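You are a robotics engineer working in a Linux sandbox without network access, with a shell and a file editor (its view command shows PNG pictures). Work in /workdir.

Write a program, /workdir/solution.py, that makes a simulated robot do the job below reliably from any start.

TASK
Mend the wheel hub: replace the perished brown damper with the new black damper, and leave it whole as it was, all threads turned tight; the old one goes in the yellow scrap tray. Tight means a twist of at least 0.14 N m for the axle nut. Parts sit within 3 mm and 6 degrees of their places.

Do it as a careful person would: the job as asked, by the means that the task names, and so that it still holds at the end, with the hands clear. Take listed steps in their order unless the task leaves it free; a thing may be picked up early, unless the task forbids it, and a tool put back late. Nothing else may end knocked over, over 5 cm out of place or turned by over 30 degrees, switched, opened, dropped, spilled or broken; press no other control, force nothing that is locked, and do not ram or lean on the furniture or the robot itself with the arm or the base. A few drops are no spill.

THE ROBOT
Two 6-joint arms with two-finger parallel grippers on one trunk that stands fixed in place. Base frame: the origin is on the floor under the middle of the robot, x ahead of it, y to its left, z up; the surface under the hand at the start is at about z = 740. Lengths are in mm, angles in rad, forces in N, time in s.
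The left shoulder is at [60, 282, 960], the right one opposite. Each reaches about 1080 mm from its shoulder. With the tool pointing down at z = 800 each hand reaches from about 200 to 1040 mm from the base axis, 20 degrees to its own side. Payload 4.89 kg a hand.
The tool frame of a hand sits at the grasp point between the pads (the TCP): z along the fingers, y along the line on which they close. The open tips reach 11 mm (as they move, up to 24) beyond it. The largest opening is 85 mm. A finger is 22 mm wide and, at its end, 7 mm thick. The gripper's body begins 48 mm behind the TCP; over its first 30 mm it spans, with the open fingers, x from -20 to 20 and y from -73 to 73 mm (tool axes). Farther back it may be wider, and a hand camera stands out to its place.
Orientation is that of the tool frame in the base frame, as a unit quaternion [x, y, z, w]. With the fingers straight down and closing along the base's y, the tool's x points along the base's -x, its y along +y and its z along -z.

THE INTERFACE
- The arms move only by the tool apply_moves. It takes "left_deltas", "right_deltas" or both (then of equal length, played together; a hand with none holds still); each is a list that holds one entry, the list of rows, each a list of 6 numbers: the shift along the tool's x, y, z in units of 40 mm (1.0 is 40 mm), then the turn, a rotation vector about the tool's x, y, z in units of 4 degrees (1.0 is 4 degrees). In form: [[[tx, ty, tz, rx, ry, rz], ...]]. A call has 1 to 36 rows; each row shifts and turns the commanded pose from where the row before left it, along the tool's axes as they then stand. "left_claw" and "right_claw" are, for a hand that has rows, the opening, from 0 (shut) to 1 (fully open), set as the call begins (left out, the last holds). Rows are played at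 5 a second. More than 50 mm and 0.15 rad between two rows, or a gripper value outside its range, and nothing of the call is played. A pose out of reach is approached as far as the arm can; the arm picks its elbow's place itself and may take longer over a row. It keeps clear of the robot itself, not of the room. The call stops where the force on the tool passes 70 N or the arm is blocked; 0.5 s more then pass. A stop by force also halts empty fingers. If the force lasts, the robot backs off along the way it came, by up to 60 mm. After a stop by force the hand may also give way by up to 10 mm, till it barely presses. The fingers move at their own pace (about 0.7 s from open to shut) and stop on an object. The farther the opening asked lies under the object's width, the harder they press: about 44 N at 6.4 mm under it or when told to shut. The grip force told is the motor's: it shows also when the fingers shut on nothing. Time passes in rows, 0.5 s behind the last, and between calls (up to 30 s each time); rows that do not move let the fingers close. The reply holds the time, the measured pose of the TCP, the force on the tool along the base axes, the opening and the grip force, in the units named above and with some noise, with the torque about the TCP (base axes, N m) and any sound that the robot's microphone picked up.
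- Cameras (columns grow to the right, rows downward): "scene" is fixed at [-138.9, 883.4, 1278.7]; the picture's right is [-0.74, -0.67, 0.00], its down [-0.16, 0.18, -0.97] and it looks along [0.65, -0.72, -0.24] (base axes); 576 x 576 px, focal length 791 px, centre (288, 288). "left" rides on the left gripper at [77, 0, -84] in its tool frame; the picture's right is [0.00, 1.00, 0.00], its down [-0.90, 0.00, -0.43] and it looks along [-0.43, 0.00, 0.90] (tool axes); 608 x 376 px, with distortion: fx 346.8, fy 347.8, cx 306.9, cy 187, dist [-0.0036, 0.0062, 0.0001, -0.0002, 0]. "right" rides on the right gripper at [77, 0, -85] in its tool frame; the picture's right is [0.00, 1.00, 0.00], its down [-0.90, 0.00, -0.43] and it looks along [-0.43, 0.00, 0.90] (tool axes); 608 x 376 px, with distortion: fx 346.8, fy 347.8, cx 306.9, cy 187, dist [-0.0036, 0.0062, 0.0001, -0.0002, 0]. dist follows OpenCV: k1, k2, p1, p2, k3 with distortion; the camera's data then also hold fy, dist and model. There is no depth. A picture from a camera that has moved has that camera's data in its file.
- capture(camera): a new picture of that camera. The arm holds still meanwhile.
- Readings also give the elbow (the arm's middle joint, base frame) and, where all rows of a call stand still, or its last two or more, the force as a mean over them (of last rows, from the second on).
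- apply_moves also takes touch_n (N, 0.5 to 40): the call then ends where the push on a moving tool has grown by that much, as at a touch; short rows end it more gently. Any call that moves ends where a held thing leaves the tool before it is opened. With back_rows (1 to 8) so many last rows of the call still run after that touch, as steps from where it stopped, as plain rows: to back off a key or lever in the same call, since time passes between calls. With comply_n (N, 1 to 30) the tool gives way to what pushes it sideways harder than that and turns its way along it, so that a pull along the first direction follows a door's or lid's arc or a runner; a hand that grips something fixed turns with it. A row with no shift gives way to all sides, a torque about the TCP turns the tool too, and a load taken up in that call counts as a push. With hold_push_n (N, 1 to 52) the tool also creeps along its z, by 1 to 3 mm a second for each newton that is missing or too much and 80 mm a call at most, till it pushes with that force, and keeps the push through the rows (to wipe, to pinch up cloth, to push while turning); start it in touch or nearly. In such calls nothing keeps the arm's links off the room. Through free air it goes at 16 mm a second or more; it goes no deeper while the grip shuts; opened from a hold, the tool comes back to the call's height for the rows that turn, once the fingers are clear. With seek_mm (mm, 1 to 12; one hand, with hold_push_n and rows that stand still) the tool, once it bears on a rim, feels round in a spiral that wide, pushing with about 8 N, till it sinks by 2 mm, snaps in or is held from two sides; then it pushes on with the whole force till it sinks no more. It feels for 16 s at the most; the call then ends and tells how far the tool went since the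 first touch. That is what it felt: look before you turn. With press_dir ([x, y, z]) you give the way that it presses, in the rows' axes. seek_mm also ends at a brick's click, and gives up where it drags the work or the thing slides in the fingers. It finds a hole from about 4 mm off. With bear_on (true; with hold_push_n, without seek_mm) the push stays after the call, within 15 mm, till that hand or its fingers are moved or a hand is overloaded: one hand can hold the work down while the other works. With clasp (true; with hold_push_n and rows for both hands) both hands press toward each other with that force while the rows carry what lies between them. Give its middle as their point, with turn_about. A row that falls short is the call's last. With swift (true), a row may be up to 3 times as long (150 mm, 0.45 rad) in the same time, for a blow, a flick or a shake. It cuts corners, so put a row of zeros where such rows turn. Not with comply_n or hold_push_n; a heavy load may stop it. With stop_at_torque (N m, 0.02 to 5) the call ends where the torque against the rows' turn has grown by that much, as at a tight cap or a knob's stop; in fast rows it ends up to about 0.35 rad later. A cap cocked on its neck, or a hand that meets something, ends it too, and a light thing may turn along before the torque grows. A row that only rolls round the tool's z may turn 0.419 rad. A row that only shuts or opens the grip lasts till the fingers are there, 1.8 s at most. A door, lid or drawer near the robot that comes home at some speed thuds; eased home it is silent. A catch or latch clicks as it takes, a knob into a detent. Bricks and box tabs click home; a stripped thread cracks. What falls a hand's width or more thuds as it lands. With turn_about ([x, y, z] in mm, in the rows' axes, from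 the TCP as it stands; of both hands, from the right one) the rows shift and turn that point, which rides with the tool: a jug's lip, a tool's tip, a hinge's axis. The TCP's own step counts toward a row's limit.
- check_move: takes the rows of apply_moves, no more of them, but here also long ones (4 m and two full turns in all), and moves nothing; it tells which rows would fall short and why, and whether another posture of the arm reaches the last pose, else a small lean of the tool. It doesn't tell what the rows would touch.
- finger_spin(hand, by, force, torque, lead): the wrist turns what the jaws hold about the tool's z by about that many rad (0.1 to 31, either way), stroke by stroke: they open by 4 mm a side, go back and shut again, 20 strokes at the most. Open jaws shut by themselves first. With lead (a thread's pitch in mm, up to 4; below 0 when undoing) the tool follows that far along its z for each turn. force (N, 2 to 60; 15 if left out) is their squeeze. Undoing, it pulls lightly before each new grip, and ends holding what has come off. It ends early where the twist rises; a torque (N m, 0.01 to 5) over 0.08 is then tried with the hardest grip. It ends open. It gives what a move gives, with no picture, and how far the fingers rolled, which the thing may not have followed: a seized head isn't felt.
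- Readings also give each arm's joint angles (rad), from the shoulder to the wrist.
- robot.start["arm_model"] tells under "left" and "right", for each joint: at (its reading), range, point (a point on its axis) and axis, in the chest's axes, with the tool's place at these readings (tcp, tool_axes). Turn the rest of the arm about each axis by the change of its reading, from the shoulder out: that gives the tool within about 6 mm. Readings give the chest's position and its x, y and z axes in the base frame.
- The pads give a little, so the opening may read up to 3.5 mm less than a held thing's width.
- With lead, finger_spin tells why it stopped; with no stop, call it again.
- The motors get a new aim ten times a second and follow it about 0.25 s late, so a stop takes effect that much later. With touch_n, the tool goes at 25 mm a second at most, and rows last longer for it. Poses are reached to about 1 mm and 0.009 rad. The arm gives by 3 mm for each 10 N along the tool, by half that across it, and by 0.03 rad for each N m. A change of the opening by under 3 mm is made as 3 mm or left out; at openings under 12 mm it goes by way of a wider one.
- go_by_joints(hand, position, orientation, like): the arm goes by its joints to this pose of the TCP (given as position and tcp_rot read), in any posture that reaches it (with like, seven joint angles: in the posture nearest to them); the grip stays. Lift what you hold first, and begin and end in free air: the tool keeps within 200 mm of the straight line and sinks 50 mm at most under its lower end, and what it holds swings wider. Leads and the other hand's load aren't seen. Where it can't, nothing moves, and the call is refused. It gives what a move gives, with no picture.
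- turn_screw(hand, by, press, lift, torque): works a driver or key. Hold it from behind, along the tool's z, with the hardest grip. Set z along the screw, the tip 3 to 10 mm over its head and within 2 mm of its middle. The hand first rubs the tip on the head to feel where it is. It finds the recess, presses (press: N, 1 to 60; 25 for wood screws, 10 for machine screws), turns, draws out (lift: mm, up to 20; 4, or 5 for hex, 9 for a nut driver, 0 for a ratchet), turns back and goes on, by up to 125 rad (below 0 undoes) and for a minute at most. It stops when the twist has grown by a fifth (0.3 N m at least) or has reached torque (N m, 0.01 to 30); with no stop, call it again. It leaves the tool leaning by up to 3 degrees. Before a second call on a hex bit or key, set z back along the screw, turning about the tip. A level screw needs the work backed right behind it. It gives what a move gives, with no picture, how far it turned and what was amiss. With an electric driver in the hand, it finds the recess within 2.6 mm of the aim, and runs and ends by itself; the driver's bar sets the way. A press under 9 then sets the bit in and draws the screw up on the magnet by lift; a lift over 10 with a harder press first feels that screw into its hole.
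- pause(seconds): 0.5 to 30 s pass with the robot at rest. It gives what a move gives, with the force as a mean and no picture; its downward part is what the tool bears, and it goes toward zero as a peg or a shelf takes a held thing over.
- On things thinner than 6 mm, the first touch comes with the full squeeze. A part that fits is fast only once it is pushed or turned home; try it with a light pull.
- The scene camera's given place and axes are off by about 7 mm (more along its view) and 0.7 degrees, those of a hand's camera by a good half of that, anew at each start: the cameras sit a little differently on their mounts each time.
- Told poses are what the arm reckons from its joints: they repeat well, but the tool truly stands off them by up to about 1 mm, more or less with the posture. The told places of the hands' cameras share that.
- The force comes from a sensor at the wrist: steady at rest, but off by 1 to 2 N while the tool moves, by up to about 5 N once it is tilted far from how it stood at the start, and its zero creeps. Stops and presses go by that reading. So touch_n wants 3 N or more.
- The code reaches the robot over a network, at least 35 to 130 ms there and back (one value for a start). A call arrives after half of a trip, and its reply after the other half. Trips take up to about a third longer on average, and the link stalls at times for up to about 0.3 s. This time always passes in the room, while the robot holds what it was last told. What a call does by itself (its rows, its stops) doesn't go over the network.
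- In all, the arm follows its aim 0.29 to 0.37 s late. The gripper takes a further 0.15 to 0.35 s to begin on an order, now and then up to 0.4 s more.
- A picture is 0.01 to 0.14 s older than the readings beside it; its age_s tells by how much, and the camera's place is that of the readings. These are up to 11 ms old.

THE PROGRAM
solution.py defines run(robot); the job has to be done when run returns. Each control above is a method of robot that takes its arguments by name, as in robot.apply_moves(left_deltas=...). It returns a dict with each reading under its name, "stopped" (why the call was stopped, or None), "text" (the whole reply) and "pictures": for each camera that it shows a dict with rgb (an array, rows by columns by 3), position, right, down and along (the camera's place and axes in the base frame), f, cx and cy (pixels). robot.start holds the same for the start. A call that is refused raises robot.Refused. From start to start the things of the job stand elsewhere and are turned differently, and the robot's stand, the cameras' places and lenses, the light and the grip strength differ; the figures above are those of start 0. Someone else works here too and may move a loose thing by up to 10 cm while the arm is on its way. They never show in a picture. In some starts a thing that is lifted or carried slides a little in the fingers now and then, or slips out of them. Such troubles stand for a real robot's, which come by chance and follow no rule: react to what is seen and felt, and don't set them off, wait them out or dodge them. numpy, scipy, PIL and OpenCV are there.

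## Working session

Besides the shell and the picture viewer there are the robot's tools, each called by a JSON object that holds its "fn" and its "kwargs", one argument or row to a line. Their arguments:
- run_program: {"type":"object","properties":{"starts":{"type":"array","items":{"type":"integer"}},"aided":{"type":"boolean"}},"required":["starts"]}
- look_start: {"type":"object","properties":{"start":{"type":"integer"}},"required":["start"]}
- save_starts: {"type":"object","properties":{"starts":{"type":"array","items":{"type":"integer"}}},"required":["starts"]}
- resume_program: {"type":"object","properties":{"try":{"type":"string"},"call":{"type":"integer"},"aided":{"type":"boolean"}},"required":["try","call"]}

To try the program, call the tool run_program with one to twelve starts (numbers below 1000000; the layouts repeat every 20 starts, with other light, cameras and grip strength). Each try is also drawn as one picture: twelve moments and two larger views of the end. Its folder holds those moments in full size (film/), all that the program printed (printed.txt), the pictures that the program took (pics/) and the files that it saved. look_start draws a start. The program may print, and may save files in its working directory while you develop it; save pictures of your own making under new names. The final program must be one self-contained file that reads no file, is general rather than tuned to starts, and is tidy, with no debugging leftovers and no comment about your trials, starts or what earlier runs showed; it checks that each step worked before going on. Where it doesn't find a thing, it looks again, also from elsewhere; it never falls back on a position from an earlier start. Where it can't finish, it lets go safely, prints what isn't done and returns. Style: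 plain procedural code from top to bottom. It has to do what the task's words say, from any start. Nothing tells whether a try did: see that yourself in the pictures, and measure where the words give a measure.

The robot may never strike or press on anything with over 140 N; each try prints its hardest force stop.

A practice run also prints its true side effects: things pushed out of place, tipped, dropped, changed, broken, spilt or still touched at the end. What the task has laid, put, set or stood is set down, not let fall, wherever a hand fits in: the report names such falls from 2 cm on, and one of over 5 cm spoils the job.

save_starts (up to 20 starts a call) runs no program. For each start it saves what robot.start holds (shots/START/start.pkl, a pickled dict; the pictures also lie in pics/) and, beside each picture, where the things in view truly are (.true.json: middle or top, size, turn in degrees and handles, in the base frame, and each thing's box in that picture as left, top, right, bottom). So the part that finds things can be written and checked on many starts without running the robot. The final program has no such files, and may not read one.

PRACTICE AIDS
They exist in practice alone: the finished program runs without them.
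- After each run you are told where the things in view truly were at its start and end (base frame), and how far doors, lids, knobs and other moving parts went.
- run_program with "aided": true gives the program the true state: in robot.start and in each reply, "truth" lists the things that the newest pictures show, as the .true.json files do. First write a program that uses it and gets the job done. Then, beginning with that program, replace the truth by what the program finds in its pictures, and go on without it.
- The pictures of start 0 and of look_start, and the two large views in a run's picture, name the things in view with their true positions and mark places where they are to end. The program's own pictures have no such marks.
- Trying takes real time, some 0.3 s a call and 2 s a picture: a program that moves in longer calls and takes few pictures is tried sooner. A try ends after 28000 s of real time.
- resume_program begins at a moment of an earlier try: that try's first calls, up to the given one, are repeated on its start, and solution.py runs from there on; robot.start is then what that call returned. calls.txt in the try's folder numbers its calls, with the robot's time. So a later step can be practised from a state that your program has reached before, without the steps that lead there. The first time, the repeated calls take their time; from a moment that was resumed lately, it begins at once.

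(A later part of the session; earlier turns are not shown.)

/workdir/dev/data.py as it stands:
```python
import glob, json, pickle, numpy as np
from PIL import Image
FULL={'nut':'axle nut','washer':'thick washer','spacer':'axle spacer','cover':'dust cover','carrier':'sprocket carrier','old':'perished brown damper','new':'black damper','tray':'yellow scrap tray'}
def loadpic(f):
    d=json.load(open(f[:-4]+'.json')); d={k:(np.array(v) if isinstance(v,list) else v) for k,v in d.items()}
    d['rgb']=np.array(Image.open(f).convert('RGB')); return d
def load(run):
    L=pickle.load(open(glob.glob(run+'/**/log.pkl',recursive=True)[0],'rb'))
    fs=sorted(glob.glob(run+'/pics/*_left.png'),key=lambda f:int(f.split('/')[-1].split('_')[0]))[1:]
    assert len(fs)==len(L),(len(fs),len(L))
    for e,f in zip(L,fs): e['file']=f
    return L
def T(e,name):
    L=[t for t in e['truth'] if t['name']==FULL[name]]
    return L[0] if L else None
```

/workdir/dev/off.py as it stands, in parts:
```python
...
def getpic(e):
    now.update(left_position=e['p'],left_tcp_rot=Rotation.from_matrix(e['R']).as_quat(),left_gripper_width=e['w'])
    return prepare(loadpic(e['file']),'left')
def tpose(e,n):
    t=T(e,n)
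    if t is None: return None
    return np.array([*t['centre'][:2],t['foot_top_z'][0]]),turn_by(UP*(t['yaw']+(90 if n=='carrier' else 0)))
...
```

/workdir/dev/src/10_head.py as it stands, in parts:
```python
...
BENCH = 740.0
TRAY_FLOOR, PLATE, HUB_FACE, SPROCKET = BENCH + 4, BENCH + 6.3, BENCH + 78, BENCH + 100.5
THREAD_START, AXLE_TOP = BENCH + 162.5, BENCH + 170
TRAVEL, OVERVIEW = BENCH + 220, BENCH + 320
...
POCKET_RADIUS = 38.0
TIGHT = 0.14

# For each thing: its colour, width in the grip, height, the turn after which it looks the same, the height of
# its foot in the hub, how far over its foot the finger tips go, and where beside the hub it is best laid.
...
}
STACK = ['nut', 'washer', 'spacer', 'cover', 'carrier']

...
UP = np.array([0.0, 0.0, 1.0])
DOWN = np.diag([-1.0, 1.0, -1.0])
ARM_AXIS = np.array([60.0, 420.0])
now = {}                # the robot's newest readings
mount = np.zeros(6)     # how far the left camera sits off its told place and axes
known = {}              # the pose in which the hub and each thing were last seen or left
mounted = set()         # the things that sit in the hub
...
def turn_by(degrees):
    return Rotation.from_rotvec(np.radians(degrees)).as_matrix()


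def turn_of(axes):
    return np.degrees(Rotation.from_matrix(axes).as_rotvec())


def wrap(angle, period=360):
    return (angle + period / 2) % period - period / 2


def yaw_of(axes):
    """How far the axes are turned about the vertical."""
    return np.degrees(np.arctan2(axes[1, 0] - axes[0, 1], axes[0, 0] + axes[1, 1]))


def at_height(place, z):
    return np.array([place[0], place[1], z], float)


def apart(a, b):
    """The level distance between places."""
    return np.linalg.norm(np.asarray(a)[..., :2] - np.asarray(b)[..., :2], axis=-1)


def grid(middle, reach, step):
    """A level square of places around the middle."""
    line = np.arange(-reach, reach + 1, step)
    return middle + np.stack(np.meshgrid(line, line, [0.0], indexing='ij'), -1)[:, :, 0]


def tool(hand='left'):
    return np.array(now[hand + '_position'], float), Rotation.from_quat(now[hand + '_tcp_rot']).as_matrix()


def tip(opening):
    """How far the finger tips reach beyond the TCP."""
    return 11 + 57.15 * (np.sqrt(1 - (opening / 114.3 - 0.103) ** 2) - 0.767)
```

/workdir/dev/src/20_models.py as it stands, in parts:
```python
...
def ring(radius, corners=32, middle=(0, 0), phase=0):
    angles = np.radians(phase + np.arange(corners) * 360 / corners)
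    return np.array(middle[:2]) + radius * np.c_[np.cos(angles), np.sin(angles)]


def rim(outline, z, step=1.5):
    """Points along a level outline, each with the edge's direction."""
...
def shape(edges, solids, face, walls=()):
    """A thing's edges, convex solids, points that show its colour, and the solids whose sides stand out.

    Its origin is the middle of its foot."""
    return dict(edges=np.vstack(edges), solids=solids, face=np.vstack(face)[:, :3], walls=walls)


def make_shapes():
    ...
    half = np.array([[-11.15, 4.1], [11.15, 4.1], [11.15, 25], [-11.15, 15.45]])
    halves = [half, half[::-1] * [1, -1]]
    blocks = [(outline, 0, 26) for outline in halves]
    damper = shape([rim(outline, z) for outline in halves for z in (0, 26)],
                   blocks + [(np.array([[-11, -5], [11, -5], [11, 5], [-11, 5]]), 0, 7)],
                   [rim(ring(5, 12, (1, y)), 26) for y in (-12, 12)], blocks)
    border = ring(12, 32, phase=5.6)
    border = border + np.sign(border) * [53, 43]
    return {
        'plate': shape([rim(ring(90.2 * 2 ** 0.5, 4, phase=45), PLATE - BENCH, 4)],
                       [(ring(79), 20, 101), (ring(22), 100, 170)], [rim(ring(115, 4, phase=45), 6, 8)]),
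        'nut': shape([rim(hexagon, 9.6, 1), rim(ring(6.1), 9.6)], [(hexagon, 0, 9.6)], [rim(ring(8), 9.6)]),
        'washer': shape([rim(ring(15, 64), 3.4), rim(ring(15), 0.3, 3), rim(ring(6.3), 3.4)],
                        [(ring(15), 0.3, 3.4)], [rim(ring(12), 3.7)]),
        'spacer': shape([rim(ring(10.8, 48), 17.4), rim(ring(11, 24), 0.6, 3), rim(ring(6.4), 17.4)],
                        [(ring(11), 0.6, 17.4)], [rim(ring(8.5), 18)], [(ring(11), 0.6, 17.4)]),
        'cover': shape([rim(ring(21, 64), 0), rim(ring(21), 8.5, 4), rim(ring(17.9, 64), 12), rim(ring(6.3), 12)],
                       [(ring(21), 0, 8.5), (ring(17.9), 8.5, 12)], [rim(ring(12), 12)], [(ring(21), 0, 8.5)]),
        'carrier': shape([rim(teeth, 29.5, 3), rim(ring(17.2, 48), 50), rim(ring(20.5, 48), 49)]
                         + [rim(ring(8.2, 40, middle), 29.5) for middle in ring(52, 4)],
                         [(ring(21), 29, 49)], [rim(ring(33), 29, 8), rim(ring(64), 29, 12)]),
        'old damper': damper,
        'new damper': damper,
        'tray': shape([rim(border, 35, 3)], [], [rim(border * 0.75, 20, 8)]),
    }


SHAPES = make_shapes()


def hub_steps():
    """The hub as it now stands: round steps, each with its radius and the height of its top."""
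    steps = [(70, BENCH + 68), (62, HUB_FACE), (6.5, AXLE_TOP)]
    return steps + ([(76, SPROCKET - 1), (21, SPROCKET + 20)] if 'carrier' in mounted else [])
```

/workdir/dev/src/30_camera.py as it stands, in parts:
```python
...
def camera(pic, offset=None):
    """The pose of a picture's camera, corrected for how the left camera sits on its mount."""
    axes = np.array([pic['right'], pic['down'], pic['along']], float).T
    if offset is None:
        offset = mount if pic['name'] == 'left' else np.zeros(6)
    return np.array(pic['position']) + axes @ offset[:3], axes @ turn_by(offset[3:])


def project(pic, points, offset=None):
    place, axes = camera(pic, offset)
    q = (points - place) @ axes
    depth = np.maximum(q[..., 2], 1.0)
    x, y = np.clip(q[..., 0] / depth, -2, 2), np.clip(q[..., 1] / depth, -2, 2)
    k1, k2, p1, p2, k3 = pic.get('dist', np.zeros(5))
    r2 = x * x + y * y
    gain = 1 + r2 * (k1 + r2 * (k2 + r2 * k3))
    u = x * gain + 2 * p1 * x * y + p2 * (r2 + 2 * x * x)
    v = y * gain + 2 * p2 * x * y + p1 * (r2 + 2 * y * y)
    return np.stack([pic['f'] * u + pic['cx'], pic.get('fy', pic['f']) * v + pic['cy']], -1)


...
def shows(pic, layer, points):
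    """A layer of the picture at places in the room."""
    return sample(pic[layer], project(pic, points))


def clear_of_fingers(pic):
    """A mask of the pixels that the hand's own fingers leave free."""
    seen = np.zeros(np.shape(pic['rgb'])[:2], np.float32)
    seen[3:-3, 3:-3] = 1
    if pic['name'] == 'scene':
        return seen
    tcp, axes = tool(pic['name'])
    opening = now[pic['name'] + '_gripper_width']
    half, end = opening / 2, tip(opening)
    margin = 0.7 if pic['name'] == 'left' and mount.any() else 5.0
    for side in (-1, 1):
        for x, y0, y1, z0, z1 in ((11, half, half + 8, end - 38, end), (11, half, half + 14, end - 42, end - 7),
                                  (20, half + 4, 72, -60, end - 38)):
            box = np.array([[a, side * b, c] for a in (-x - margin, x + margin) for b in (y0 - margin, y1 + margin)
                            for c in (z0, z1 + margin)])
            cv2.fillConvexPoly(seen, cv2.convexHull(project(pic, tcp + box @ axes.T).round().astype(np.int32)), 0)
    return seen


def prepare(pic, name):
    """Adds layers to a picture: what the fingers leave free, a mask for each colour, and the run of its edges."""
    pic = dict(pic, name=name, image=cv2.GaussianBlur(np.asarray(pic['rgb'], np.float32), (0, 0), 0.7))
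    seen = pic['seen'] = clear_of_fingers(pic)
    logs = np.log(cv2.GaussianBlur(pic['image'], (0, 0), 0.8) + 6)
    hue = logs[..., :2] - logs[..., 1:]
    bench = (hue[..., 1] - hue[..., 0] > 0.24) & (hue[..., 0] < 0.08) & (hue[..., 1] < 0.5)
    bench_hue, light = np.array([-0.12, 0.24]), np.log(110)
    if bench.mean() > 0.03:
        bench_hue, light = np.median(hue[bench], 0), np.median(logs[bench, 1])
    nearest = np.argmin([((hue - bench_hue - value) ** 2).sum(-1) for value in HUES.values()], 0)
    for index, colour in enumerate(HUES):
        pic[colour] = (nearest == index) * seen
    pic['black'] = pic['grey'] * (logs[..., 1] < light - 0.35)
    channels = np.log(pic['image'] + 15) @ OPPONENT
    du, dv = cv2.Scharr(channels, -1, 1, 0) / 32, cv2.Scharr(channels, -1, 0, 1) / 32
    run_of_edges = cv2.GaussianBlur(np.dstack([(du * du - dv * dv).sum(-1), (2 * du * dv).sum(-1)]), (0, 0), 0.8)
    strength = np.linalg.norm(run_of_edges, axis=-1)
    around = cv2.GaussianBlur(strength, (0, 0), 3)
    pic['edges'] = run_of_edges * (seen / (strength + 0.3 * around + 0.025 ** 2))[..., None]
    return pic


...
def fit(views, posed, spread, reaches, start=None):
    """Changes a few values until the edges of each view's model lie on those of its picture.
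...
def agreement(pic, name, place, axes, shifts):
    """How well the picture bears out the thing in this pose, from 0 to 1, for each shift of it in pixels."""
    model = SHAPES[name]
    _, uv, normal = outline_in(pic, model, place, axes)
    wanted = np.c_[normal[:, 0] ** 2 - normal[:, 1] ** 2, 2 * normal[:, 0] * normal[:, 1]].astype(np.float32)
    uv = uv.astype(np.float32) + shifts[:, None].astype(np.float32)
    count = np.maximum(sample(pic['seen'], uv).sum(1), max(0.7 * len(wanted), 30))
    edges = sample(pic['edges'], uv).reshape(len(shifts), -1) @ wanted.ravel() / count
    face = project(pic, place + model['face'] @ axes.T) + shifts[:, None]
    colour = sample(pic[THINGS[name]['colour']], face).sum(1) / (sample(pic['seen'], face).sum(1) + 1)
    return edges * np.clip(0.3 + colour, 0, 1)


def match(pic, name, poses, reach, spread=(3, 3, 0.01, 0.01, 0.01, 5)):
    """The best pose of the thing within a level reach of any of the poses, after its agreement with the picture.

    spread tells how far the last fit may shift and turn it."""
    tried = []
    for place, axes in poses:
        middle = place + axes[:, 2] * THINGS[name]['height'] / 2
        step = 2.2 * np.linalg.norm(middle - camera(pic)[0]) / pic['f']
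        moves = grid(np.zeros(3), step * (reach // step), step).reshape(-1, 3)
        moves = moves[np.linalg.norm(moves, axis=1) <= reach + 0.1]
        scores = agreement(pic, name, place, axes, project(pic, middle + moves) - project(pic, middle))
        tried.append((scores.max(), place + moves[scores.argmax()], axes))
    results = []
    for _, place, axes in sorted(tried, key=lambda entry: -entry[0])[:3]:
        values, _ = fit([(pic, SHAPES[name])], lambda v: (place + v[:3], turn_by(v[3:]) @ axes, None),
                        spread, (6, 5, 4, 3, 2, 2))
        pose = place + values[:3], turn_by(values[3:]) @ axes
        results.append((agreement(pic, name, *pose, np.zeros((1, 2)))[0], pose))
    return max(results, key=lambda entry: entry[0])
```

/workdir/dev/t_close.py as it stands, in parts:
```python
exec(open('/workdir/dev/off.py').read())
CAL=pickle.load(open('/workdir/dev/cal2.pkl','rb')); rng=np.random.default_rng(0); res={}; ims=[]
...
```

```bash
cd /workdir && python3 - <<'E'
f='dev/src/30_camera.py'; s=open(f).read()
s=s.replace('''    """The pose of a picture's camera, corrected for how the left camera sits on its mount."""
    axes = np.array([pic['right'], pic['down'], pic['along']], float).T
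    if offset is None:
        offset = mount if pic['name'] == 'left' else np.zeros(6)
''','''    """The pose of a picture's camera, corrected for how it sits on its mount."""
    axes = np.array([pic['right'], pic['down'], pic['along']], float).T
    offset = mount if offset is None else offset
''')
s=s.replace("pic.get('dist', np.zeros(5))","pic['dist']").replace("pic.get('fy', pic['f'])","pic['fy']")
s=s.replace('''    if pic['name'] == 'scene':
        return seen
    tcp, axes = tool(pic['name'])
    opening = now[pic['name'] + '_gripper_width']
    half, end = opening / 2, tip(opening)
    margin = 0.7 if pic['name'] == 'left' and mount.any() else 5.0
''','''    tcp, axes = tool()
    half, end = now['left_gripper_width'] / 2, tip(now['left_gripper_width'])
    margin = 0.7 if mount.any() else 5.0
''')
s=s.replace("def prepare(pic, name):","def prepare(pic):").replace("dict(pic, name=name, image=","dict(pic, image=")
s=s.replace('''        moves = moves[np.linalg.norm(moves, axis=1) <= reach + 0.1]
''','')
open(f,'w').write(s)
f='dev/off.py'; s=open(f).read().replace(",'left')",")"); open(f,'w').write(s)

f='dev/src/10_head.py'; s=open(f).read()
a=s.index('# For each thing'); b=s.index("STACK =")
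s=s[:a]+'''# For each thing: its colour, its size seen from above, its height, the turn after which it looks the same,
# its width in the grip, how far over its foot the finger tips go, and the height of its foot in the hub.
THINGS = {
    'nut': dict(colour='grey', size=21, height=9.6, repeat=60, width=19, bite=1.5, seat=BENCH + 154.7),
    'washer': dict(colour='yellow', size=30, height=3.7, repeat=0, width=30, bite=0.6, seat=BENCH + 151),
    'spacer': dict(colour='grey', size=22, height=18, repeat=0, width=22, bite=2.3, seat=BENCH + 133),
    'cover': dict(colour='black', size=42, height=12, repeat=0, width=42, bite=1.8, seat=BENCH + 121),
    'carrier': dict(colour='grey', size=152, height=50, repeat=90, width=42, bite=34.3, seat=BENCH + 71),
    'old damper': dict(colour='brown', size=44, height=26, repeat=360, width=50, bite=17.8, seat=BENCH + 62),
    'new damper': dict(colour='black', size=44, height=26, repeat=360, width=50, bite=17.8, seat=BENCH + 62),
    'tray': dict(colour='yellow', size=140, height=35, repeat=180),
}
'''+s[b:]
s=s.replace("STACK = ['nut', 'washer', 'spacer', 'cover', 'carrier']",'''
# The parts on the axle from the top down, each with the place beside the hub near which it is laid.
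STACK = {'nut': (-45, 165), 'washer': (20, 165), 'spacer': (-45, 222), 'cover': (30, 224), 'carrier': (-10, 320)}''')
s=s.replace("TIGHT = 0.14\n","TWIST = 0.22            # N m, safely over what counts as tight\nSURE = 0.38             # the agreement with a picture from which a thing counts as seen\n")
open(f,'w').write(s)

f='dev/src/20_models.py'; s=open(f).read()
s=s.replace("    return {\n        'plate'","    shapes = {\n        'plate'")
s=s.replace('''[rim(border * 0.75, 20, 8)]),
    }
''','''[rim(border * 0.75, 20, 8)]),
    }
    rise = {name: THINGS[name]['seat'] - BENCH for name in STACK}
    shapes['stack'] = shape([shapes[name]['edges'] + [0, 0, rise[name], 0, 0, 0]
                             for name in ('carrier', 'cover', 'washer')],
                            [(outline, z0 + rise[name], z1 + rise[name])
                             for name in STACK for outline, z0, z1 in shapes[name]['solids']], [rim(ring(13), 155)])
    return shapes
''')
s=s.replace("[(76, SPROCKET - 1), (21, SPROCKET + 20)]","[(76, SPROCKET - 2.5), (21, SPROCKET + 18.5)]")
s+='''def home(name):
    """The pose of the thing when it sits in the hub."""
    place, axes = known['hub' if name in STACK else 'pocket']
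    return at_height(place, THINGS[name]['seat']), axes


def inside(name, place, half):
    """Whether the place lies within a rectangle that is centred on the named thing and turned like it."""
    return name in known and bool(np.all(np.abs((place - known[name][0]) @ known[name][1])[:2] < half))


def levels(name, place):
    """The heights at which the thing can rest at this place."""
    if name == 'tray':
        return [BENCH]
    seat, distance = THINGS[name]['seat'], apart(place, known['hub'][0])
    if apart(place, home(name)[0]) < 8:
        return {'nut': [seat, (seat + THREAD_START) / 2, THREAD_START], 'carrier': [seat, seat + 8, seat + 17],
                'old damper': [seat, seat + 8, HUB_FACE], 'new damper': [seat, seat + 8, HUB_FACE]}.get(name, [seat])
    if distance < 72:
        return [SPROCKET] if 'carrier' in mounted else [HUB_FACE, HUB_FACE + 10]
    if inside('tray', place, (62, 52)):
        return [TRAY_FLOOR]
    return [PLATE] if inside('hub', place, (90, 90)) else [BENCH]


def middle_of(name, pose):
    return pose[0] + pose[1][:, 2] * THINGS[name]['height'] / 2


def lying(name, axes, place):
    """The pose in which the thing, turned like this, has its middle over the place and rests on it."""
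    lowest = min((SHAPES[name]['edges'][:, :3] @ axes[2]).min(), 0)
    return at_height(place - axes[:, 2] * THINGS[name]['height'] / 2, place[2] - lowest), axes


def resting_poses(name, place):
    """Every way in which the thing may lie at this place."""
    repeat = THINGS[name]['repeat']
    ways = [turn_by(UP * yaw) for yaw in range(0, max(repeat, 1), 2 if name == 'carrier' else 10)]
    return [lying(name, axes, at_height(place, z)) for z in levels(name, place) for axes in ways]


'''
open(f,'w').write(s)
E
sed -i "s/middle = place + axes\[:, 2\] \* THINGS\[name\]\['height'\] \/ 2/middle = middle_of(name, (place, axes))/" dev/src/30_camera.py
cat > dev/src/40_motion.py <<'E'
# ---------------------------------------------------------------- moving the hand

def pointing(yaw, pitch=0.0):
    """The tool's axes with the fingers down, pitched about the line on which they close, then turned."""
    return turn_by(UP * yaw) @ turn_by([0, pitch, 0]) @ DOWN


def wrist_angle(place, axes):
    """Where the left wrist's last joint stands, within its range of 170 each way, at this pose of the tool."""
    x, y = place[:2] - ARM_AXIS
    return wrap(yaw_of(axes @ DOWN) + np.degrees(np.arctan2(-y, x) - np.arcsin(134 / max(np.hypot(x, y), 150))))


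def leaning(place):
    """The outward lean that the tool needs to reach a far place; none for a near one."""
    out = at_height(place[:2] - ARM_AXIS, 0)
    angle = np.degrees(np.arcsin(np.clip((np.linalg.norm(out) - 890) / 242, 0, 0.7)))
    return turn_by(angle * np.cross(out, UP) / np.linalg.norm(out))


def play(robot, rows, opening=None, hand='left', **options):
    """Plays the rows; tells whether they all ran."""
    if opening is not None:
        options[hand + '_claw'] = float(min(opening / 85, 1))
    rows = np.array(rows, float).tolist()
    for first in range(0, len(rows), 36):
        now.update(robot.apply_moves(**{hand + '_deltas': [rows[first:first + 36]]}, **options))
        if now['stopped']:
            return False
    return True


def grip(robot, opening):
    play(robot, np.zeros((1, 6)), opening)


def holding(width):
    return now['left_finger_force'] > 8 and abs(now['left_gripper_width'] - width) < 5


def shift(robot, way, step=45, hand='left', **options):
    count = max(int(np.ceil(np.linalg.norm(way) / step)), 1)
    return play(robot, [[*(way @ tool(hand)[1] / count / 40), 0, 0, 0]] * count, hand=hand, **options)


def roll(robot, angle, step=22, **options):
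    """Turns the hand about its fingers, anticlockwise as seen from above."""
    count = max(int(np.ceil(abs(angle) / step)), 1)
    return play(robot, [[0, 0, 0, 0, 0, -angle / count / 4]] * count, **options)


def move(robot, place, axes, step=45, **options):
    """Moves the tool straight to a pose, turning it the way round that its wrist allows."""
    start, before = tool()
    yaws = yaw_of(before @ DOWN), yaw_of(axes @ DOWN)
    tilts = [turn_of(turn_by(-UP * yaw) @ each @ DOWN) for yaw, each in zip(yaws, (before, axes))]
    by_wrist = wrist_angle(place, axes) - wrist_angle(start, before)
    swing = by_wrist + wrap(yaws[1] - yaws[0] - by_wrist)
    turn = abs(swing) + np.linalg.norm(tilts[1] - tilts[0])
    count = int(np.ceil(max(np.linalg.norm(place - start) / step, turn / 8, 1)))
    rows = []
    for part in np.arange(1, count + 1) / count:
        after = turn_by(UP * (yaws[0] + swing * part)) @ turn_by(tilts[0] + (tilts[1] - tilts[0]) * part) @ DOWN
        rows.append([*((place - start) @ before / count / 40), *(turn_of(before.T @ after) / 4)])
        before = after
    return play(robot, rows, **options)


def aim(robot, place, axes, **options):
    """Moves the tool to a pose and trims what it misses it by."""
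    for _ in range(3):
        if not move(robot, place, axes, 20, **options) or apart(tool()[0], place) < 0.5:
            return


def rise(robot, height, step=45):
    return tool()[0][2] > height - 2 or shift(robot, UP * (height - tool()[0][2]), step)


def travel(robot, place, axes, opening):
    """Takes the empty hand to a pose, over everything on the bench unless it is nearly there."""
    if apart(tool()[0], place) > 20 or np.linalg.norm(turn_of(tool()[1].T @ axes)) > 20:
        rise(robot, TRAVEL)
        move(robot, at_height(place, max(place[2], TRAVEL)), axes, opening=opening)
    if np.linalg.norm(tool()[0] - place) > 1.5 or abs(now['left_gripper_width'] - opening) > 3 \
            or np.linalg.norm(turn_of(tool()[1].T @ axes)) > 1.5:
        move(robot, place, axes, opening=opening)


E
cat > dev/src/50_find.py <<'E'
# ---------------------------------------------------------------- finding things

def picture(robot):
    return prepare(robot.capture(camera='left')['pictures']['left'])


def overview(robot, place, height=OVERVIEW):
    """A picture from high over the place, or from as near to it as the arm reaches with ease."""
    out = np.array(place[:2]) + [30, 0] - ARM_AXIS
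    out *= np.clip(np.linalg.norm(out), 330, 800) / np.linalg.norm(out)
    travel(robot, at_height(ARM_AXIS + out, height), pointing(0, 15), 85)
    return picture(robot)


def hub_in(pic):
    """Where a brass washer most likely stands over a grey sprocket over a red plate, after how sure that is."""
    places = grid(at_height(camera(pic)[0], 0), 480, 4)
    red = cv2.blur(shows(pic, 'red', places + UP * PLATE), (47, 47))
    grey = cv2.blur(shows(pic, 'grey', places + UP * SPROCKET), (27, 27))
    brass = shows(pic, 'yellow', places + UP * THINGS['nut']['seat'])
    score = np.minimum(red / 0.06, 1) * grey * (cv2.blur(brass, (8, 8)) - 2 * cv2.blur(brass, (21, 21)))
    return score.max(), at_height(places.reshape(-1, 3)[score.argmax()], BENCH)


def stencil(pic, colour):
    """The picture with nothing in it but the outline of one colour."""
    return dict(pic, image=np.dstack([60 + 100 * cv2.GaussianBlur(pic[colour], (0, 0), 1)] * 3))


def plate_in(pic, place):
    """The pose of the red plate near this place, after the share of its edges that the picture shows."""
    results = []
    for yaw in range(-40, 41, 10):
        values, share = fit([(stencil(pic, 'red'), SHAPES['plate'])],
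                            lambda v: (place + at_height(v, 0), turn_by(UP * (yaw + v[2])), None),
                            (15, 15, 10), (24, 16, 12, 8, 5, 3))
        results.append((share, (place + at_height(values, 0), turn_by(UP * (yaw + values[2])))))
    return max(results, key=lambda entry: entry[0])


def calibrate(pics, place, axes):
    """Fits the hub's pose and the camera's seat on its mount to pictures from several sides."""
    def posed(values):
        return place + at_height(values, 0), turn_by(UP * values[2]) @ axes, values[3:]

    values, _ = fit([(stencil(pic, 'red'), SHAPES['plate']) for pic in pics], posed,
                    (8, 8, 5, 4, 4, 4, 0.05, 0.05, 0.05), (18, 16, 12, 8, 5))
    values, share = fit([(pic, SHAPES[part]) for pic in pics for part in ('plate', 'stack')], posed,
                        (8, 8, 5, 4, 4, 4, 0.3, 0.3, 0.3), (7, 6, 6, 5, 5, 4, 4, 3, 3, 2, 2), values)
    if share > 0.6:
        mount[:] = values[3:]
        known['hub'] = posed(values)[:2]
    return share > 0.6


def find_hub(robot):
    """Looks for the hub from high up, then measures it from above and from both sides."""
    for over in ((570, 160), (420, 300), (780, 20), (620, 430), (500, -120), (570, 160)):
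        score, place = hub_in(overview(robot, over, BENCH + 490))
        if score < 0.04:
            continue
        travel(robot, at_height(place + [27, 0, 0], TRAVEL + 12), pointing(0, 24), 85)
        pics = [picture(robot)]
        share, (place, axes) = plate_in(pics[0], hub_in(pics[0])[1])
        if share < 0.5:
            rise(robot, OVERVIEW)
            continue
        for yaw in (85, -85, 0):
            move(robot, at_height(place, TRAVEL - 5), pointing(yaw))
            pics.append(picture(robot))
        if calibrate(pics, place, axes):
            mounted.update(STACK)
            known.update({name: home(name) for name in STACK})
            return
        rise(robot, OVERVIEW)
    raise RuntimeError('the hub was not found')


def find_pocket(robot):
    """Picks out, in the open hub, the pocket that holds the brown damper."""
    hub, axes = known['hub']
    turns = [turn_by(UP * angle) @ axes for angle in range(0, 360, 90)]
    pockets = [(at_height(hub, THINGS['old damper']['seat']) + POCKET_RADIUS * each[:, 0], each) for each in turns]
    for offset, yaw, pitch in ((27, 0, 24), (0, 60, 0), (0, -60, 0)):
        travel(robot, at_height(hub + [offset, 0, 0], TRAVEL), pointing(yaw, pitch), 85)
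        pic = picture(robot)
        scores = [match(pic, 'old damper', [pocket], 0)[0] for pocket in pockets]
        if max(scores) > max(0.3, 1.5 * sorted(scores)[-2]):
            known['pocket'] = known['old damper'] = pockets[int(np.argmax(scores))]
            mounted.add('old damper')
            return
    raise RuntimeError('no brown damper was seen in the hub')


def free_spot(robot, name):
    """A place on the bare bench with room for the thing and the fingers."""
    room = max(THINGS[name]['size'] / 2, THINGS[name]['width'] / 2 + 22)
    for offset in (STACK.get(name, (-165, 0)), (-165, 0), (-120, -180), (-40, -340)):
        wish = known['hub'][0] + at_height(offset, 0)
        places = grid(wish, 180, 3)
        bare = cv2.medianBlur((shows(overview(robot, wish), 'green', places) > 0.5).astype(np.uint8), 3)
        clear = 3 * cv2.distanceTransform(np.pad(bare, 1), cv2.DIST_L2, 5)[1:-1, 1:-1]
        clear *= apart(places, known['hub'][0]) > 155
        merit = 10 * np.minimum(clear, room) - apart(places, wish)
        if clear.flat[merit.argmax()] > 0.85 * room:
            return places.reshape(-1, 3)[merit.argmax()]
    raise RuntimeError('there is no free place for the ' + name)


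def sightings(pic, name):
    """The poses in which a wide picture may show the thing, the likeliest first."""
    hub, thing = known['hub'][0], THINGS[name]
    places = grid(at_height(camera(pic)[0] + [60, 0, 0], BENCH), 390, 60).reshape(-1, 3)
    places = [place for place in places if apart(place, hub) > 72 and 200 < apart(place, ARM_AXIS) < 1080]
    if name in fallen:
        places += [at_height(place, BENCH) for place in ring(42, 4, hub, 45)]
    found = [match(pic, name, resting_poses(name, home(name)[0]), 0)] if name in fallen else []
    for place in places:
        patch = grid(at_height(place, levels(name, place)[0] + thing['height']), 30 + thing['size'] / 2, 2)
        if 4 * shows(pic, thing['colour'], patch).sum() > 0.15 * thing['size'] ** 2:
            found.append(match(pic, name, resting_poses(name, place), 32))
    poses = []
    for score, pose in sorted(found, key=lambda entry: -entry[0]):
        if score > 0.7 * SURE and all(apart(pose[0], other[0]) > 15 for other in poses):
            poses.append((score, pose))
    return poses[:3]


E
cat > dev/t_search.py <<'E'
exec(open('/workdir/dev/off.py').read())
CAL=pickle.load(open('/workdir/dev/cal2.pkl','rb'))
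for run in CAL:
    L=load(run); mount[:]=0; known.clear(); mounted.clear(); hub=np.array([*T(L[1],'nut')['centre'][:2],740])
    s,p=hub_in(getpic(L[0])); pics=[getpic(e) for e in L[1:5]]; s1,p1=hub_in(pics[0]); s2,(p2,A)=plate_in(pics[0],p1)
    ok=calibrate(pics,p2,A)
    print(run[-8:],'%.2f'%s,p-hub,'%.2f'%s1,p1-hub,'%.2f'%s2,p2-hub,ok,known['hub'][0]-hub,mount)
    known['pocket']=tpose(L[24],'old')
    pic=getpic(L[24]); print('  pockets',[round(float(match(pic,'old damper',[(at_height(known['hub'][0],802)+38*turn_by(UP*a)[:,0],turn_by(UP*a))],0)[0]),2) for a in (0,90,180,270)])
    for i,names in ((0,('new damper','tray','nut','washer')),(24,('nut','washer','spacer','cover','tray','old damper'))):
        pic=getpic(L[i])
        for n in names:
            t0=time.time(); S=sightings(pic,n); tp=tpose(L[i],n)
            print('   ',i,n,'%.1fs'%(time.time()-t0),['%.2f %s'%(s,'TRUE %.1f'%apart(p[0],tp[0]) if tp and apart(p[0],tp[0])<8 else (p[0]-hub)[:2].round()) for s,p in S])
E
python3 dev/t_search.py
```

```text
0_start1 0.07 [ 4.5 -2.8  0. ] 0.15 [ 1.5 -0.4  0. ] 0.34 [ 2.46 -1.77  0.  ] True [-0.27  0.23  0.  ] [-0.34 -0.66 -5.81  0.    0.02 -0.19]
  pockets [0.13, 0.15, 0.15, 0.58]Traceback (most recent call last):
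  File "/workdir/dev/t_search.py", line 13, in <module>
    t0=time.time(); S=sightings(pic,n); tp=tpose(L[i],n)
                      ~~~~~~~~~^^^^^^^
  File "/workdir/dev/src/50_find.py", line 124, in sightings
    if score > 0.7 * SURE and all(apart(pose[0], other[0]) > 15 for other in poses):
                              ~~~^^^^^^^^^^^^^^^^^^^^^^^^^^^^^^^^^^^^^^^^^^^^^^^^^^
  File "/workdir/dev/src/50_find.py", line 124, in <genexpr>
    if score > 0.7 * SURE and all(apart(pose[0], other[0]) > 15 for other in poses):
                                  ~~~~~^^^^^^^^^^^^^^^^^^^
  File "/workdir/dev/src/10_head.py", line 74, in apart
    return np.linalg.norm(np.asarray(a)[..., :2] - np.asarray(b)[..., :2], axis=-1)
                                                   ~~~~~~~~~~~~~^^^^^^^^^
IndexError: too many indices for array: array is 0-dimensional, but 1 were indexed
```

```bash
cd /workdir && sed -i 's/for other in poses):/for _, other in poses):/' dev/src/50_find.py && python3 dev/t_search.py
```

```text
0_start1 0.07 [ 4.5 -2.8  0. ] 0.15 [ 1.5 -0.4  0. ] 0.34 [ 2.46 -1.77  0.  ] True [-0.27  0.23  0.  ] [-0.34 -0.66 -5.81  0.    0.02 -0.19]
  pockets [0.13, 0.15, 0.15, 0.58]
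    0 new damper 3.6s ['0.33 [ -3. -75.]', '0.32 [ 39. -40.]', '0.29 [40. 46.]']
    0 tray 1.2s ['0.80 [  27. -180.]']
    0 nut 2.5s ['0.54 [ 383. -144.]', '0.50 [342. -81.]', '0.49 [273.  -1.]']
    0 washer 0.2s []
    24 nut 1.3s ['0.76 TRUE 1.3', '0.49 [-46. 230.]', '0.34 [-24.  77.]']
    24 washer 0.3s ['0.84 TRUE 1.4']
    24 spacer 0.4s ['0.63 TRUE 1.3', '0.61 [-45. 162.]', '0.28 [ 23. 225.]']
    24 cover 0.2s ['0.70 TRUE 1.1', '0.30 [-68.  14.]', '0.29 [-67. -14.]']
    24 tray 2.0s ['0.74 TRUE 1.4', '0.35 [  50. -178.]']
    24 old damper 4.5s ['0.29 [-103.  228.]', '0.28 [-103.  151.]']
_start13 0.14 [-0.5 -3.5  0. ] 0.18 [-1.4  0.8  0. ] 0.71 [-2.29 -0.42  0.  ] True [ 0.1  -0.09  0.  ] [-0.26  1.94  6.24 -0.    0.02  0.25]
  pockets [0.15, 0.17, 0.16, 0.56]
    0 new damper 2.5s ['0.52 [ -8. -62.]', '0.29 [321.  39.]', '0.27 [-35. -56.]']
    0 tray 0.1s []
    0 nut 2.7s ['0.46 [368.  -2.]', '0.44 [321.  33.]', '0.43 [332. 231.]']
    0 washer 0.1s ['0.30 [ -88. -253.]']
    24 nut 1.0s ['0.81 TRUE 1.5', '0.53 [-45. 230.]', '0.38 [-22.  78.]']
    24 washer 0.2s ['0.85 TRUE 2.4', '0.29 [-147. -209.]']
    24 spacer 0.3s ['0.65 TRUE 3.0', '0.63 [-42. 160.]', '0.31 [-78. -14.]']
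    24 cover 0.2s ['0.73 TRUE 3.0', '0.29 [-67. -16.]', '0.29 [-69.  14.]']
    24 tray 1.0s ['0.28 [-133. -234.]', '0.27 [-120. -252.]']
    24 old damper 4.8s ['0.30 [-101.  150.]', '0.29 [-100.  228.]']
_start14 0.05 [-12.9   6.4   0. ] 0.12 [-2.1  4.8  0. ] 0.57 [-3.42  2.93  0.  ] True [ 0.82 -0.29  0.  ] [-2.57  5.92 -1.13  0.17 -0.11  0.34]
  pockets [0.12, 0.15, 0.15, 0.61]
    0 new damper 5.8s ['0.60 [-34. -47.]', '0.53 TRUE 0.3', '0.40 [-267.  250.]']
    0 tray 0.6s ['0.45 [  32. -250.]', '0.32 [  33. -228.]']
    0 nut 3.2s ['0.40 [ 90. -13.]', '0.36 [178. 283.]', '0.34 [-68. 481.]']
    0 washer 0.1s ['0.39 [  54. -295.]']
    24 nut 1.3s ['0.72 TRUE 1.9', '0.48 [-45. 230.]', '0.41 [148.  68.]']
    24 washer 0.2s ['0.82 TRUE 1.6', '0.27 [   1. -223.]']
    24 spacer 0.3s ['0.61 TRUE 1.7', '0.57 [-44. 159.]', '0.41 [144.  66.]']
    24 cover 0.3s ['0.67 TRUE 1.3', '0.30 [-139. -145.]', '0.29 [-69.  15.]']
    24 tray 1.0s ['0.41 [  43. -232.]', '0.38 TRUE 3.5']
    24 old damper 4.8s ['0.29 [-101.  218.]']Traceback (most recent call last):
  File "/workdir/dev/t_search.py", line 7, in <module>
    print(run[-8:],'%.2f'%s,p-hub,'%.2f'%s1,p1-hub,'%.2f'%s2,p2-hub,ok,known['hub'][0]-hub,mount)
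                                                                       ~~~~~^^^^^^^
KeyError: 'hub'
```

```bash
cd /workdir && python3 - <<'E'
f='dev/src/50_find.py'; s=open(f).read()
a=s.index('def hub_in'); b=s.index('def stencil')
s=s[:a]+'''def hub_in(pic):
    """Where a grey sprocket most likely stands over a red plate of the hub's size, after how sure that is."""
    places = grid(at_height(camera(pic)[0], 0), 480, 4)
    radius = apart(grid(np.zeros(3), 160, 4), (0, 0))
    corners, beyond, disc = (radius > 80) & (radius < 120), (radius > 135) & (radius < 160), radius < 66
    red = cv2.filter2D(shows(pic, 'red', places + UP * PLATE), -1, corners / corners.sum() - beyond / beyond.sum())
    grey = cv2.filter2D(shows(pic, 'grey', places + UP * SPROCKET), -1, disc / disc.sum())
    score = red * grey ** 3
    return score.max(), at_height(places.reshape(-1, 3)[score.argmax()], BENCH)


'''+s[b:]
a=s.index('def plate_in'); b=s.index('def calibrate')
s=s[:a]+s[b:]
s=s.replace('''        share, (place, axes) = plate_in(pics[0], hub_in(pics[0])[1])
        if share < 0.5:
''','''        place = at_height(hub_in(pics[0])[1], THINGS['carrier']['seat'])
        score, (place, axes) = match(pics[0], 'carrier', [(place, turn_by(UP * yaw)) for yaw in range(-44, 46, 2)], 20)
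        if score < SURE:
''').replace("if calibrate(pics, place, axes):","if calibrate(pics, at_height(place, BENCH), axes):")
a=s.index('def sightings')
s=s[:a]+'''def seen_at(pic, name, place, reach):
    """The thing's pose within reach of the place, after how sure it is; not at all if its look-alike fits better."""
    score, pose = match(pic, name, resting_poses(name, place), reach)
    rival = {'nut': 'spacer', 'spacer': 'nut'}.get(name)
    if rival and score > 0.7 * SURE and apart(pose[0], known['hub'][0]) > 8:
        score *= score > match(pic, rival, resting_poses(rival, middle_of(name, pose)), 6)[0]
    return score, pose


def sightings(pic, name):
    """The places at which a wide picture may show the thing, the likeliest first."""
    hub, thing = known['hub'][0], THINGS[name]
    places = grid(at_height(camera(pic)[0] + [60, 0, 0], BENCH), 390, 60).reshape(-1, 3)
    places = [place for place in places if apart(place, hub) > 72 and 200 < apart(place, ARM_AXIS) < 1080]
    found = []
    if name in fallen:
        places += [at_height(place, BENCH) for place in ring(42, 4, hub, 45)]
        found.append(seen_at(pic, name, home(name)[0], 0))
    for place in places:
        patch = grid(at_height(place, levels(name, place)[0] + thing['height']), 30 + thing['size'] / 2, 2)
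        if 4 * shows(pic, thing['colour'], patch).sum() > 0.15 * thing['size'] ** 2:
            found.append(seen_at(pic, name, place, 32))
    likely = []
    for score, pose in sorted(found, key=lambda entry: -entry[0]):
        place = middle_of(name, pose)
        on_bench = shows(pic, 'green', grid(at_height(place, BENCH), thing['size'] / 2 + 45, 5)).mean() > 0.15
        rests = (on_bench or apart(place, hub) < 130 or inside('tray', place, (62, 52))) \\
            and place[2] > levels(name, place)[0] - 8
        if score > 0.7 * SURE and rests and all(apart(place, other) > 15 for other in likely):
            likely.append(place); DBG.append(score)
    return likely[:4]


'''
open(f,'w').write(s)
f='dev/src/30_camera.py'; s=open(f).read()
s=s.replace("max(0.7 * len(wanted), 30)","max(0.7 * len(wanted), 0.4 * len(model['edges']))"); open(f,'w').write(s)
f='dev/src/20_models.py'; s=open(f).read()
s=s.replace("rim(border * 0.75, 20, 8)","rim(border * 0.93, 35, 8)"); open(f,'w').write(s)
E
cat > dev/t_search.py <<'E'
exec(open('/workdir/dev/off.py').read())
CAL=pickle.load(open('/workdir/dev/cal2.pkl','rb'))
for s in range(20):
    st=pickle.load(open('/workdir/shots/%d/start.pkl'%s,'rb')); now.update(st)
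    for f in glob.glob(f'/workdir/shots/{s}/**/*.true.json',recursive=True):
        d=json.load(open(f)); d=d if isinstance(d,list) else d.get('things',d)
        for t in d:
            if t['name']=='axle nut': h=np.array(t['centre'][:2])
    pic=prepare(st['pictures']['left']); sc,p=hub_in(pic); print(s,'%.3f'%sc,(p[:2]-h).round(),project(pic,at_height(h,840)).round(),end=' | ')
print()
for run in CAL:
    L=load(run); mount[:]=0; known.clear(); mounted.clear(); hub=np.array([*T(L[1],'nut')['centre'][:2],740])
    s,p=hub_in(getpic(L[0])); pics=[getpic(e) for e in L[1:5]]; s1,p1=hub_in(pics[0]); s2,(p2,A)=match(pics[0], 'carrier', [(at_height(p1,811), turn_by(UP * yaw)) for yaw in range(-44, 46, 2)], 20)
    ok=calibrate(pics,at_height(p2,740),A)
    print(run[-8:],'%.3f'%s,p-hub,'%.3f'%s1,p1-hub,'%.2f'%s2,p2-hub,'%.1f'%yaw_of(A),ok,known['hub'][0]-hub,mount)
    known['pocket']=tpose(L[24],'old')
    for i,names in ((0,('new damper','tray','nut')),(24,('nut','spacer','tray'))):
        pic=getpic(L[i]); mounted.clear()
        if i==0: mounted.add('carrier')
        for n in names:
            DBG=[]; t0=time.time(); S=sightings(pic,n); tp=tpose(L[29 if n=='tray' else i],n)
            print('   ',i,n,'%.1fs'%(time.time()-t0),['%.2f %s'%(s,'TRUE %.1f'%apart(p,tp[0]) if tp and apart(p,tp[0])<8 else (p-hub)[:2].round()) for s,p in zip(DBG,S)])
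E
python3 dev/t_search.py
```

```text
0 0.210 [-6. -1.] [108. 197.] | 1 0.216 [ 5. -0.] [132. 135.] | 2 0.230 [5. 2.] [188. 130.] | 3 0.181 [  3. -10.] [120.  88.] | 4 0.102 [ -2. -15.] [119. 215.] | 5 0.103 [-30.  28.] [194. 226.] | 6 0.168 [-3.  2.] [170. 194.] | 7 0.229 [ 3. -7.] [166. 173.] | 8 0.094 [163.  14.] [108. -56.] | 9 0.065 [14. 20.] [205. 270.] | 10 0.194 [15.  7.] [232. 306.] | 11 0.077 [146.  96.] [42. 56.] | 12 0.255 [0. 1.] [118. 184.] | 13 0.246 [ -1. -11.] [147. 184.] | 14 0.097 [-2. 13.] [206. 245.] | 15 0.137 [-10.  -8.] [158. 202.] | 16 0.061 [10. 16.] [201. 268.] | 17 0.229 [ 1. -7.] [109.  92.] | 18 0.069 [146. 110.] [184. 290.] | 19 0.272 [  5. -10.] [132. 165.] | 
0_start1 0.238 [-3.5  5.2  0. ] 0.087 [ 1.5 -0.4  0. ] 0.41 [-0.2   0.89 71.  ] -0.0 True [-0.27  0.23  0.  ] [-0.34 -0.66 -5.81  0.    0.02 -0.19]
    0 new damper 4.1s ['0.30 [ -2. -73.]']
    0 tray 1.3s ['0.80 TRUE 1.6']
    0 nut 3.2s ['0.34 [-74.  74.]', '0.34 [205. 320.]', '0.33 [166. -27.]']
    24 nut 1.3s ['0.76 TRUE 1.3', '0.32 [ 24. 231.]', '0.30 [-23.  77.]']
    24 spacer 0.5s ['0.63 TRUE 1.3']
    24 tray 2.1s ['0.74 TRUE 2.4', '0.35 [  49. -178.]']
_start13 0.229 [-4.5  4.5  0. ] 0.071 [2.6 0.8 0. ] 0.44 [-2.25  0.37 71.  ] -0.2 True [ 0.1  -0.09  0.  ] [-0.26  1.94  6.24 -0.    0.02  0.25]
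    0 new damper 2.8s []
    0 tray 0.1s []
    0 nut 3.2s ['0.31 [176. 244.]', '0.30 [176.  49.]']
    24 nut 1.1s ['0.81 TRUE 1.5', '0.32 [-22.  78.]', '0.29 [ 26. 227.]']
    24 spacer 0.4s ['0.65 TRUE 3.0', '0.27 [-144.  -32.]']
    24 tray 1.1s ['0.28 [-133. -234.]']
_start14 0.261 [ 3.1 -1.6  0. ] 0.092 [-6.1  4.8  0. ] 0.57 [-4.36  2.81 71.  ] 0.2 True [ 0.82 -0.29  0.  ] [-2.57  5.92 -1.13  0.17 -0.11  0.34]
    0 new damper 6.5s ['0.53 TRUE 0.4', '0.40 [-267.  250.]', '0.39 [-281.  269.]']
    0 tray 0.7s ['0.45 TRUE 7.9', '0.32 [  33. -228.]']
    0 nut 3.8s ['0.31 [-136. -158.]']
    24 nut 1.4s ['0.72 TRUE 1.9', '0.32 [ 26. 229.]', '0.28 [-65. -46.]', '0.28 [-134. -129.]']
    24 spacer 0.5s ['0.61 TRUE 1.7', '0.33 [-137. -151.]']
    24 tray 1.0s ['0.41 [  43. -232.]', '0.38 TRUE 3.5']
0_start2 0.235 [0.5 5.6 0. ] 0.083 [-0.9  0.9  0. ] 0.44 [ 0.53  1.14 71.  ] 0.1 True [1.18 1.04 0.  ] [-0.7   0.32 -5.06 -0.02  0.05 -0.12]
    0 new damper 3.6s []
    0 tray 1.3s ['0.81 TRUE 2.3']
    0 nut 3.3s ['0.31 [167. 134.]', '0.27 [154. 120.]']
    24 nut 1.4s ['0.79 TRUE 0.9', '0.32 [ 25. 230.]', '0.29 [-23. -75.]', '0.27 [-143.  -88.]']
    24 spacer 0.4s ['0.62 TRUE 0.7', '0.28 [-129.  -85.]']
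    24 tray 2.0s ['0.76 TRUE 3.1', '0.38 [  23. -188.]']
0_start3 0.246 [-0.7 -1.7  0. ] 0.081 [ 3.3 -4.5  0. ] 0.59 [ 1.61 -2.29 71.  ] 0.1 True [ 0.3  -1.38  0.  ] [-0.24 -3.21 -1.97 -0.41  0.29  0.34]
    0 new damper 4.3s ['0.55 TRUE 2.2', '0.30 [-30. -73.]', '0.28 [141.  17.]']
    0 tray 1.2s ['0.80 TRUE 2.2']
    0 nut 2.7s ['0.41 [149.  22.]', '0.28 [-177. -133.]', '0.28 [142. 201.]']
    24 nut 1.3s ['0.80 TRUE 2.5', '0.31 [ 25. 226.]', '0.28 [-18.  75.]']
    24 spacer 0.5s ['0.65 TRUE 2.5', '0.29 [-149. -150.]']
    24 tray 1.4s ['0.57 [  39. -233.]', '0.51 TRUE 3.8']
0_start9 0.101 [7.8 3.8 0. ] 0.164 [6.3 3.1 0. ] 0.40 [ 0.02  0.43 71.  ] 0.6 True [-1.32 -0.9   0.  ] [ 0.12 -1.22  0.51  0.02 -0.03  0.31]
    0 new damper 6.5s ['0.66 TRUE 3.1', '0.39 [19. 70.]']
    0 tray 0.7s ['0.53 [  -4. -189.]']
    0 nut 3.7s ['0.34 [-260.  277.]', '0.29 [-284.  296.]']
    24 nut 1.9s ['0.80 TRUE 1.6', '0.44 [-12. 279.]', '0.39 [ 41. 334.]', '0.39 [-44. 305.]']
    24 spacer 0.6s ['0.62 TRUE 3.0']
    24 tray 0.9s ['0.50 [  16. -169.]', '0.37 [  29. -183.]']
```

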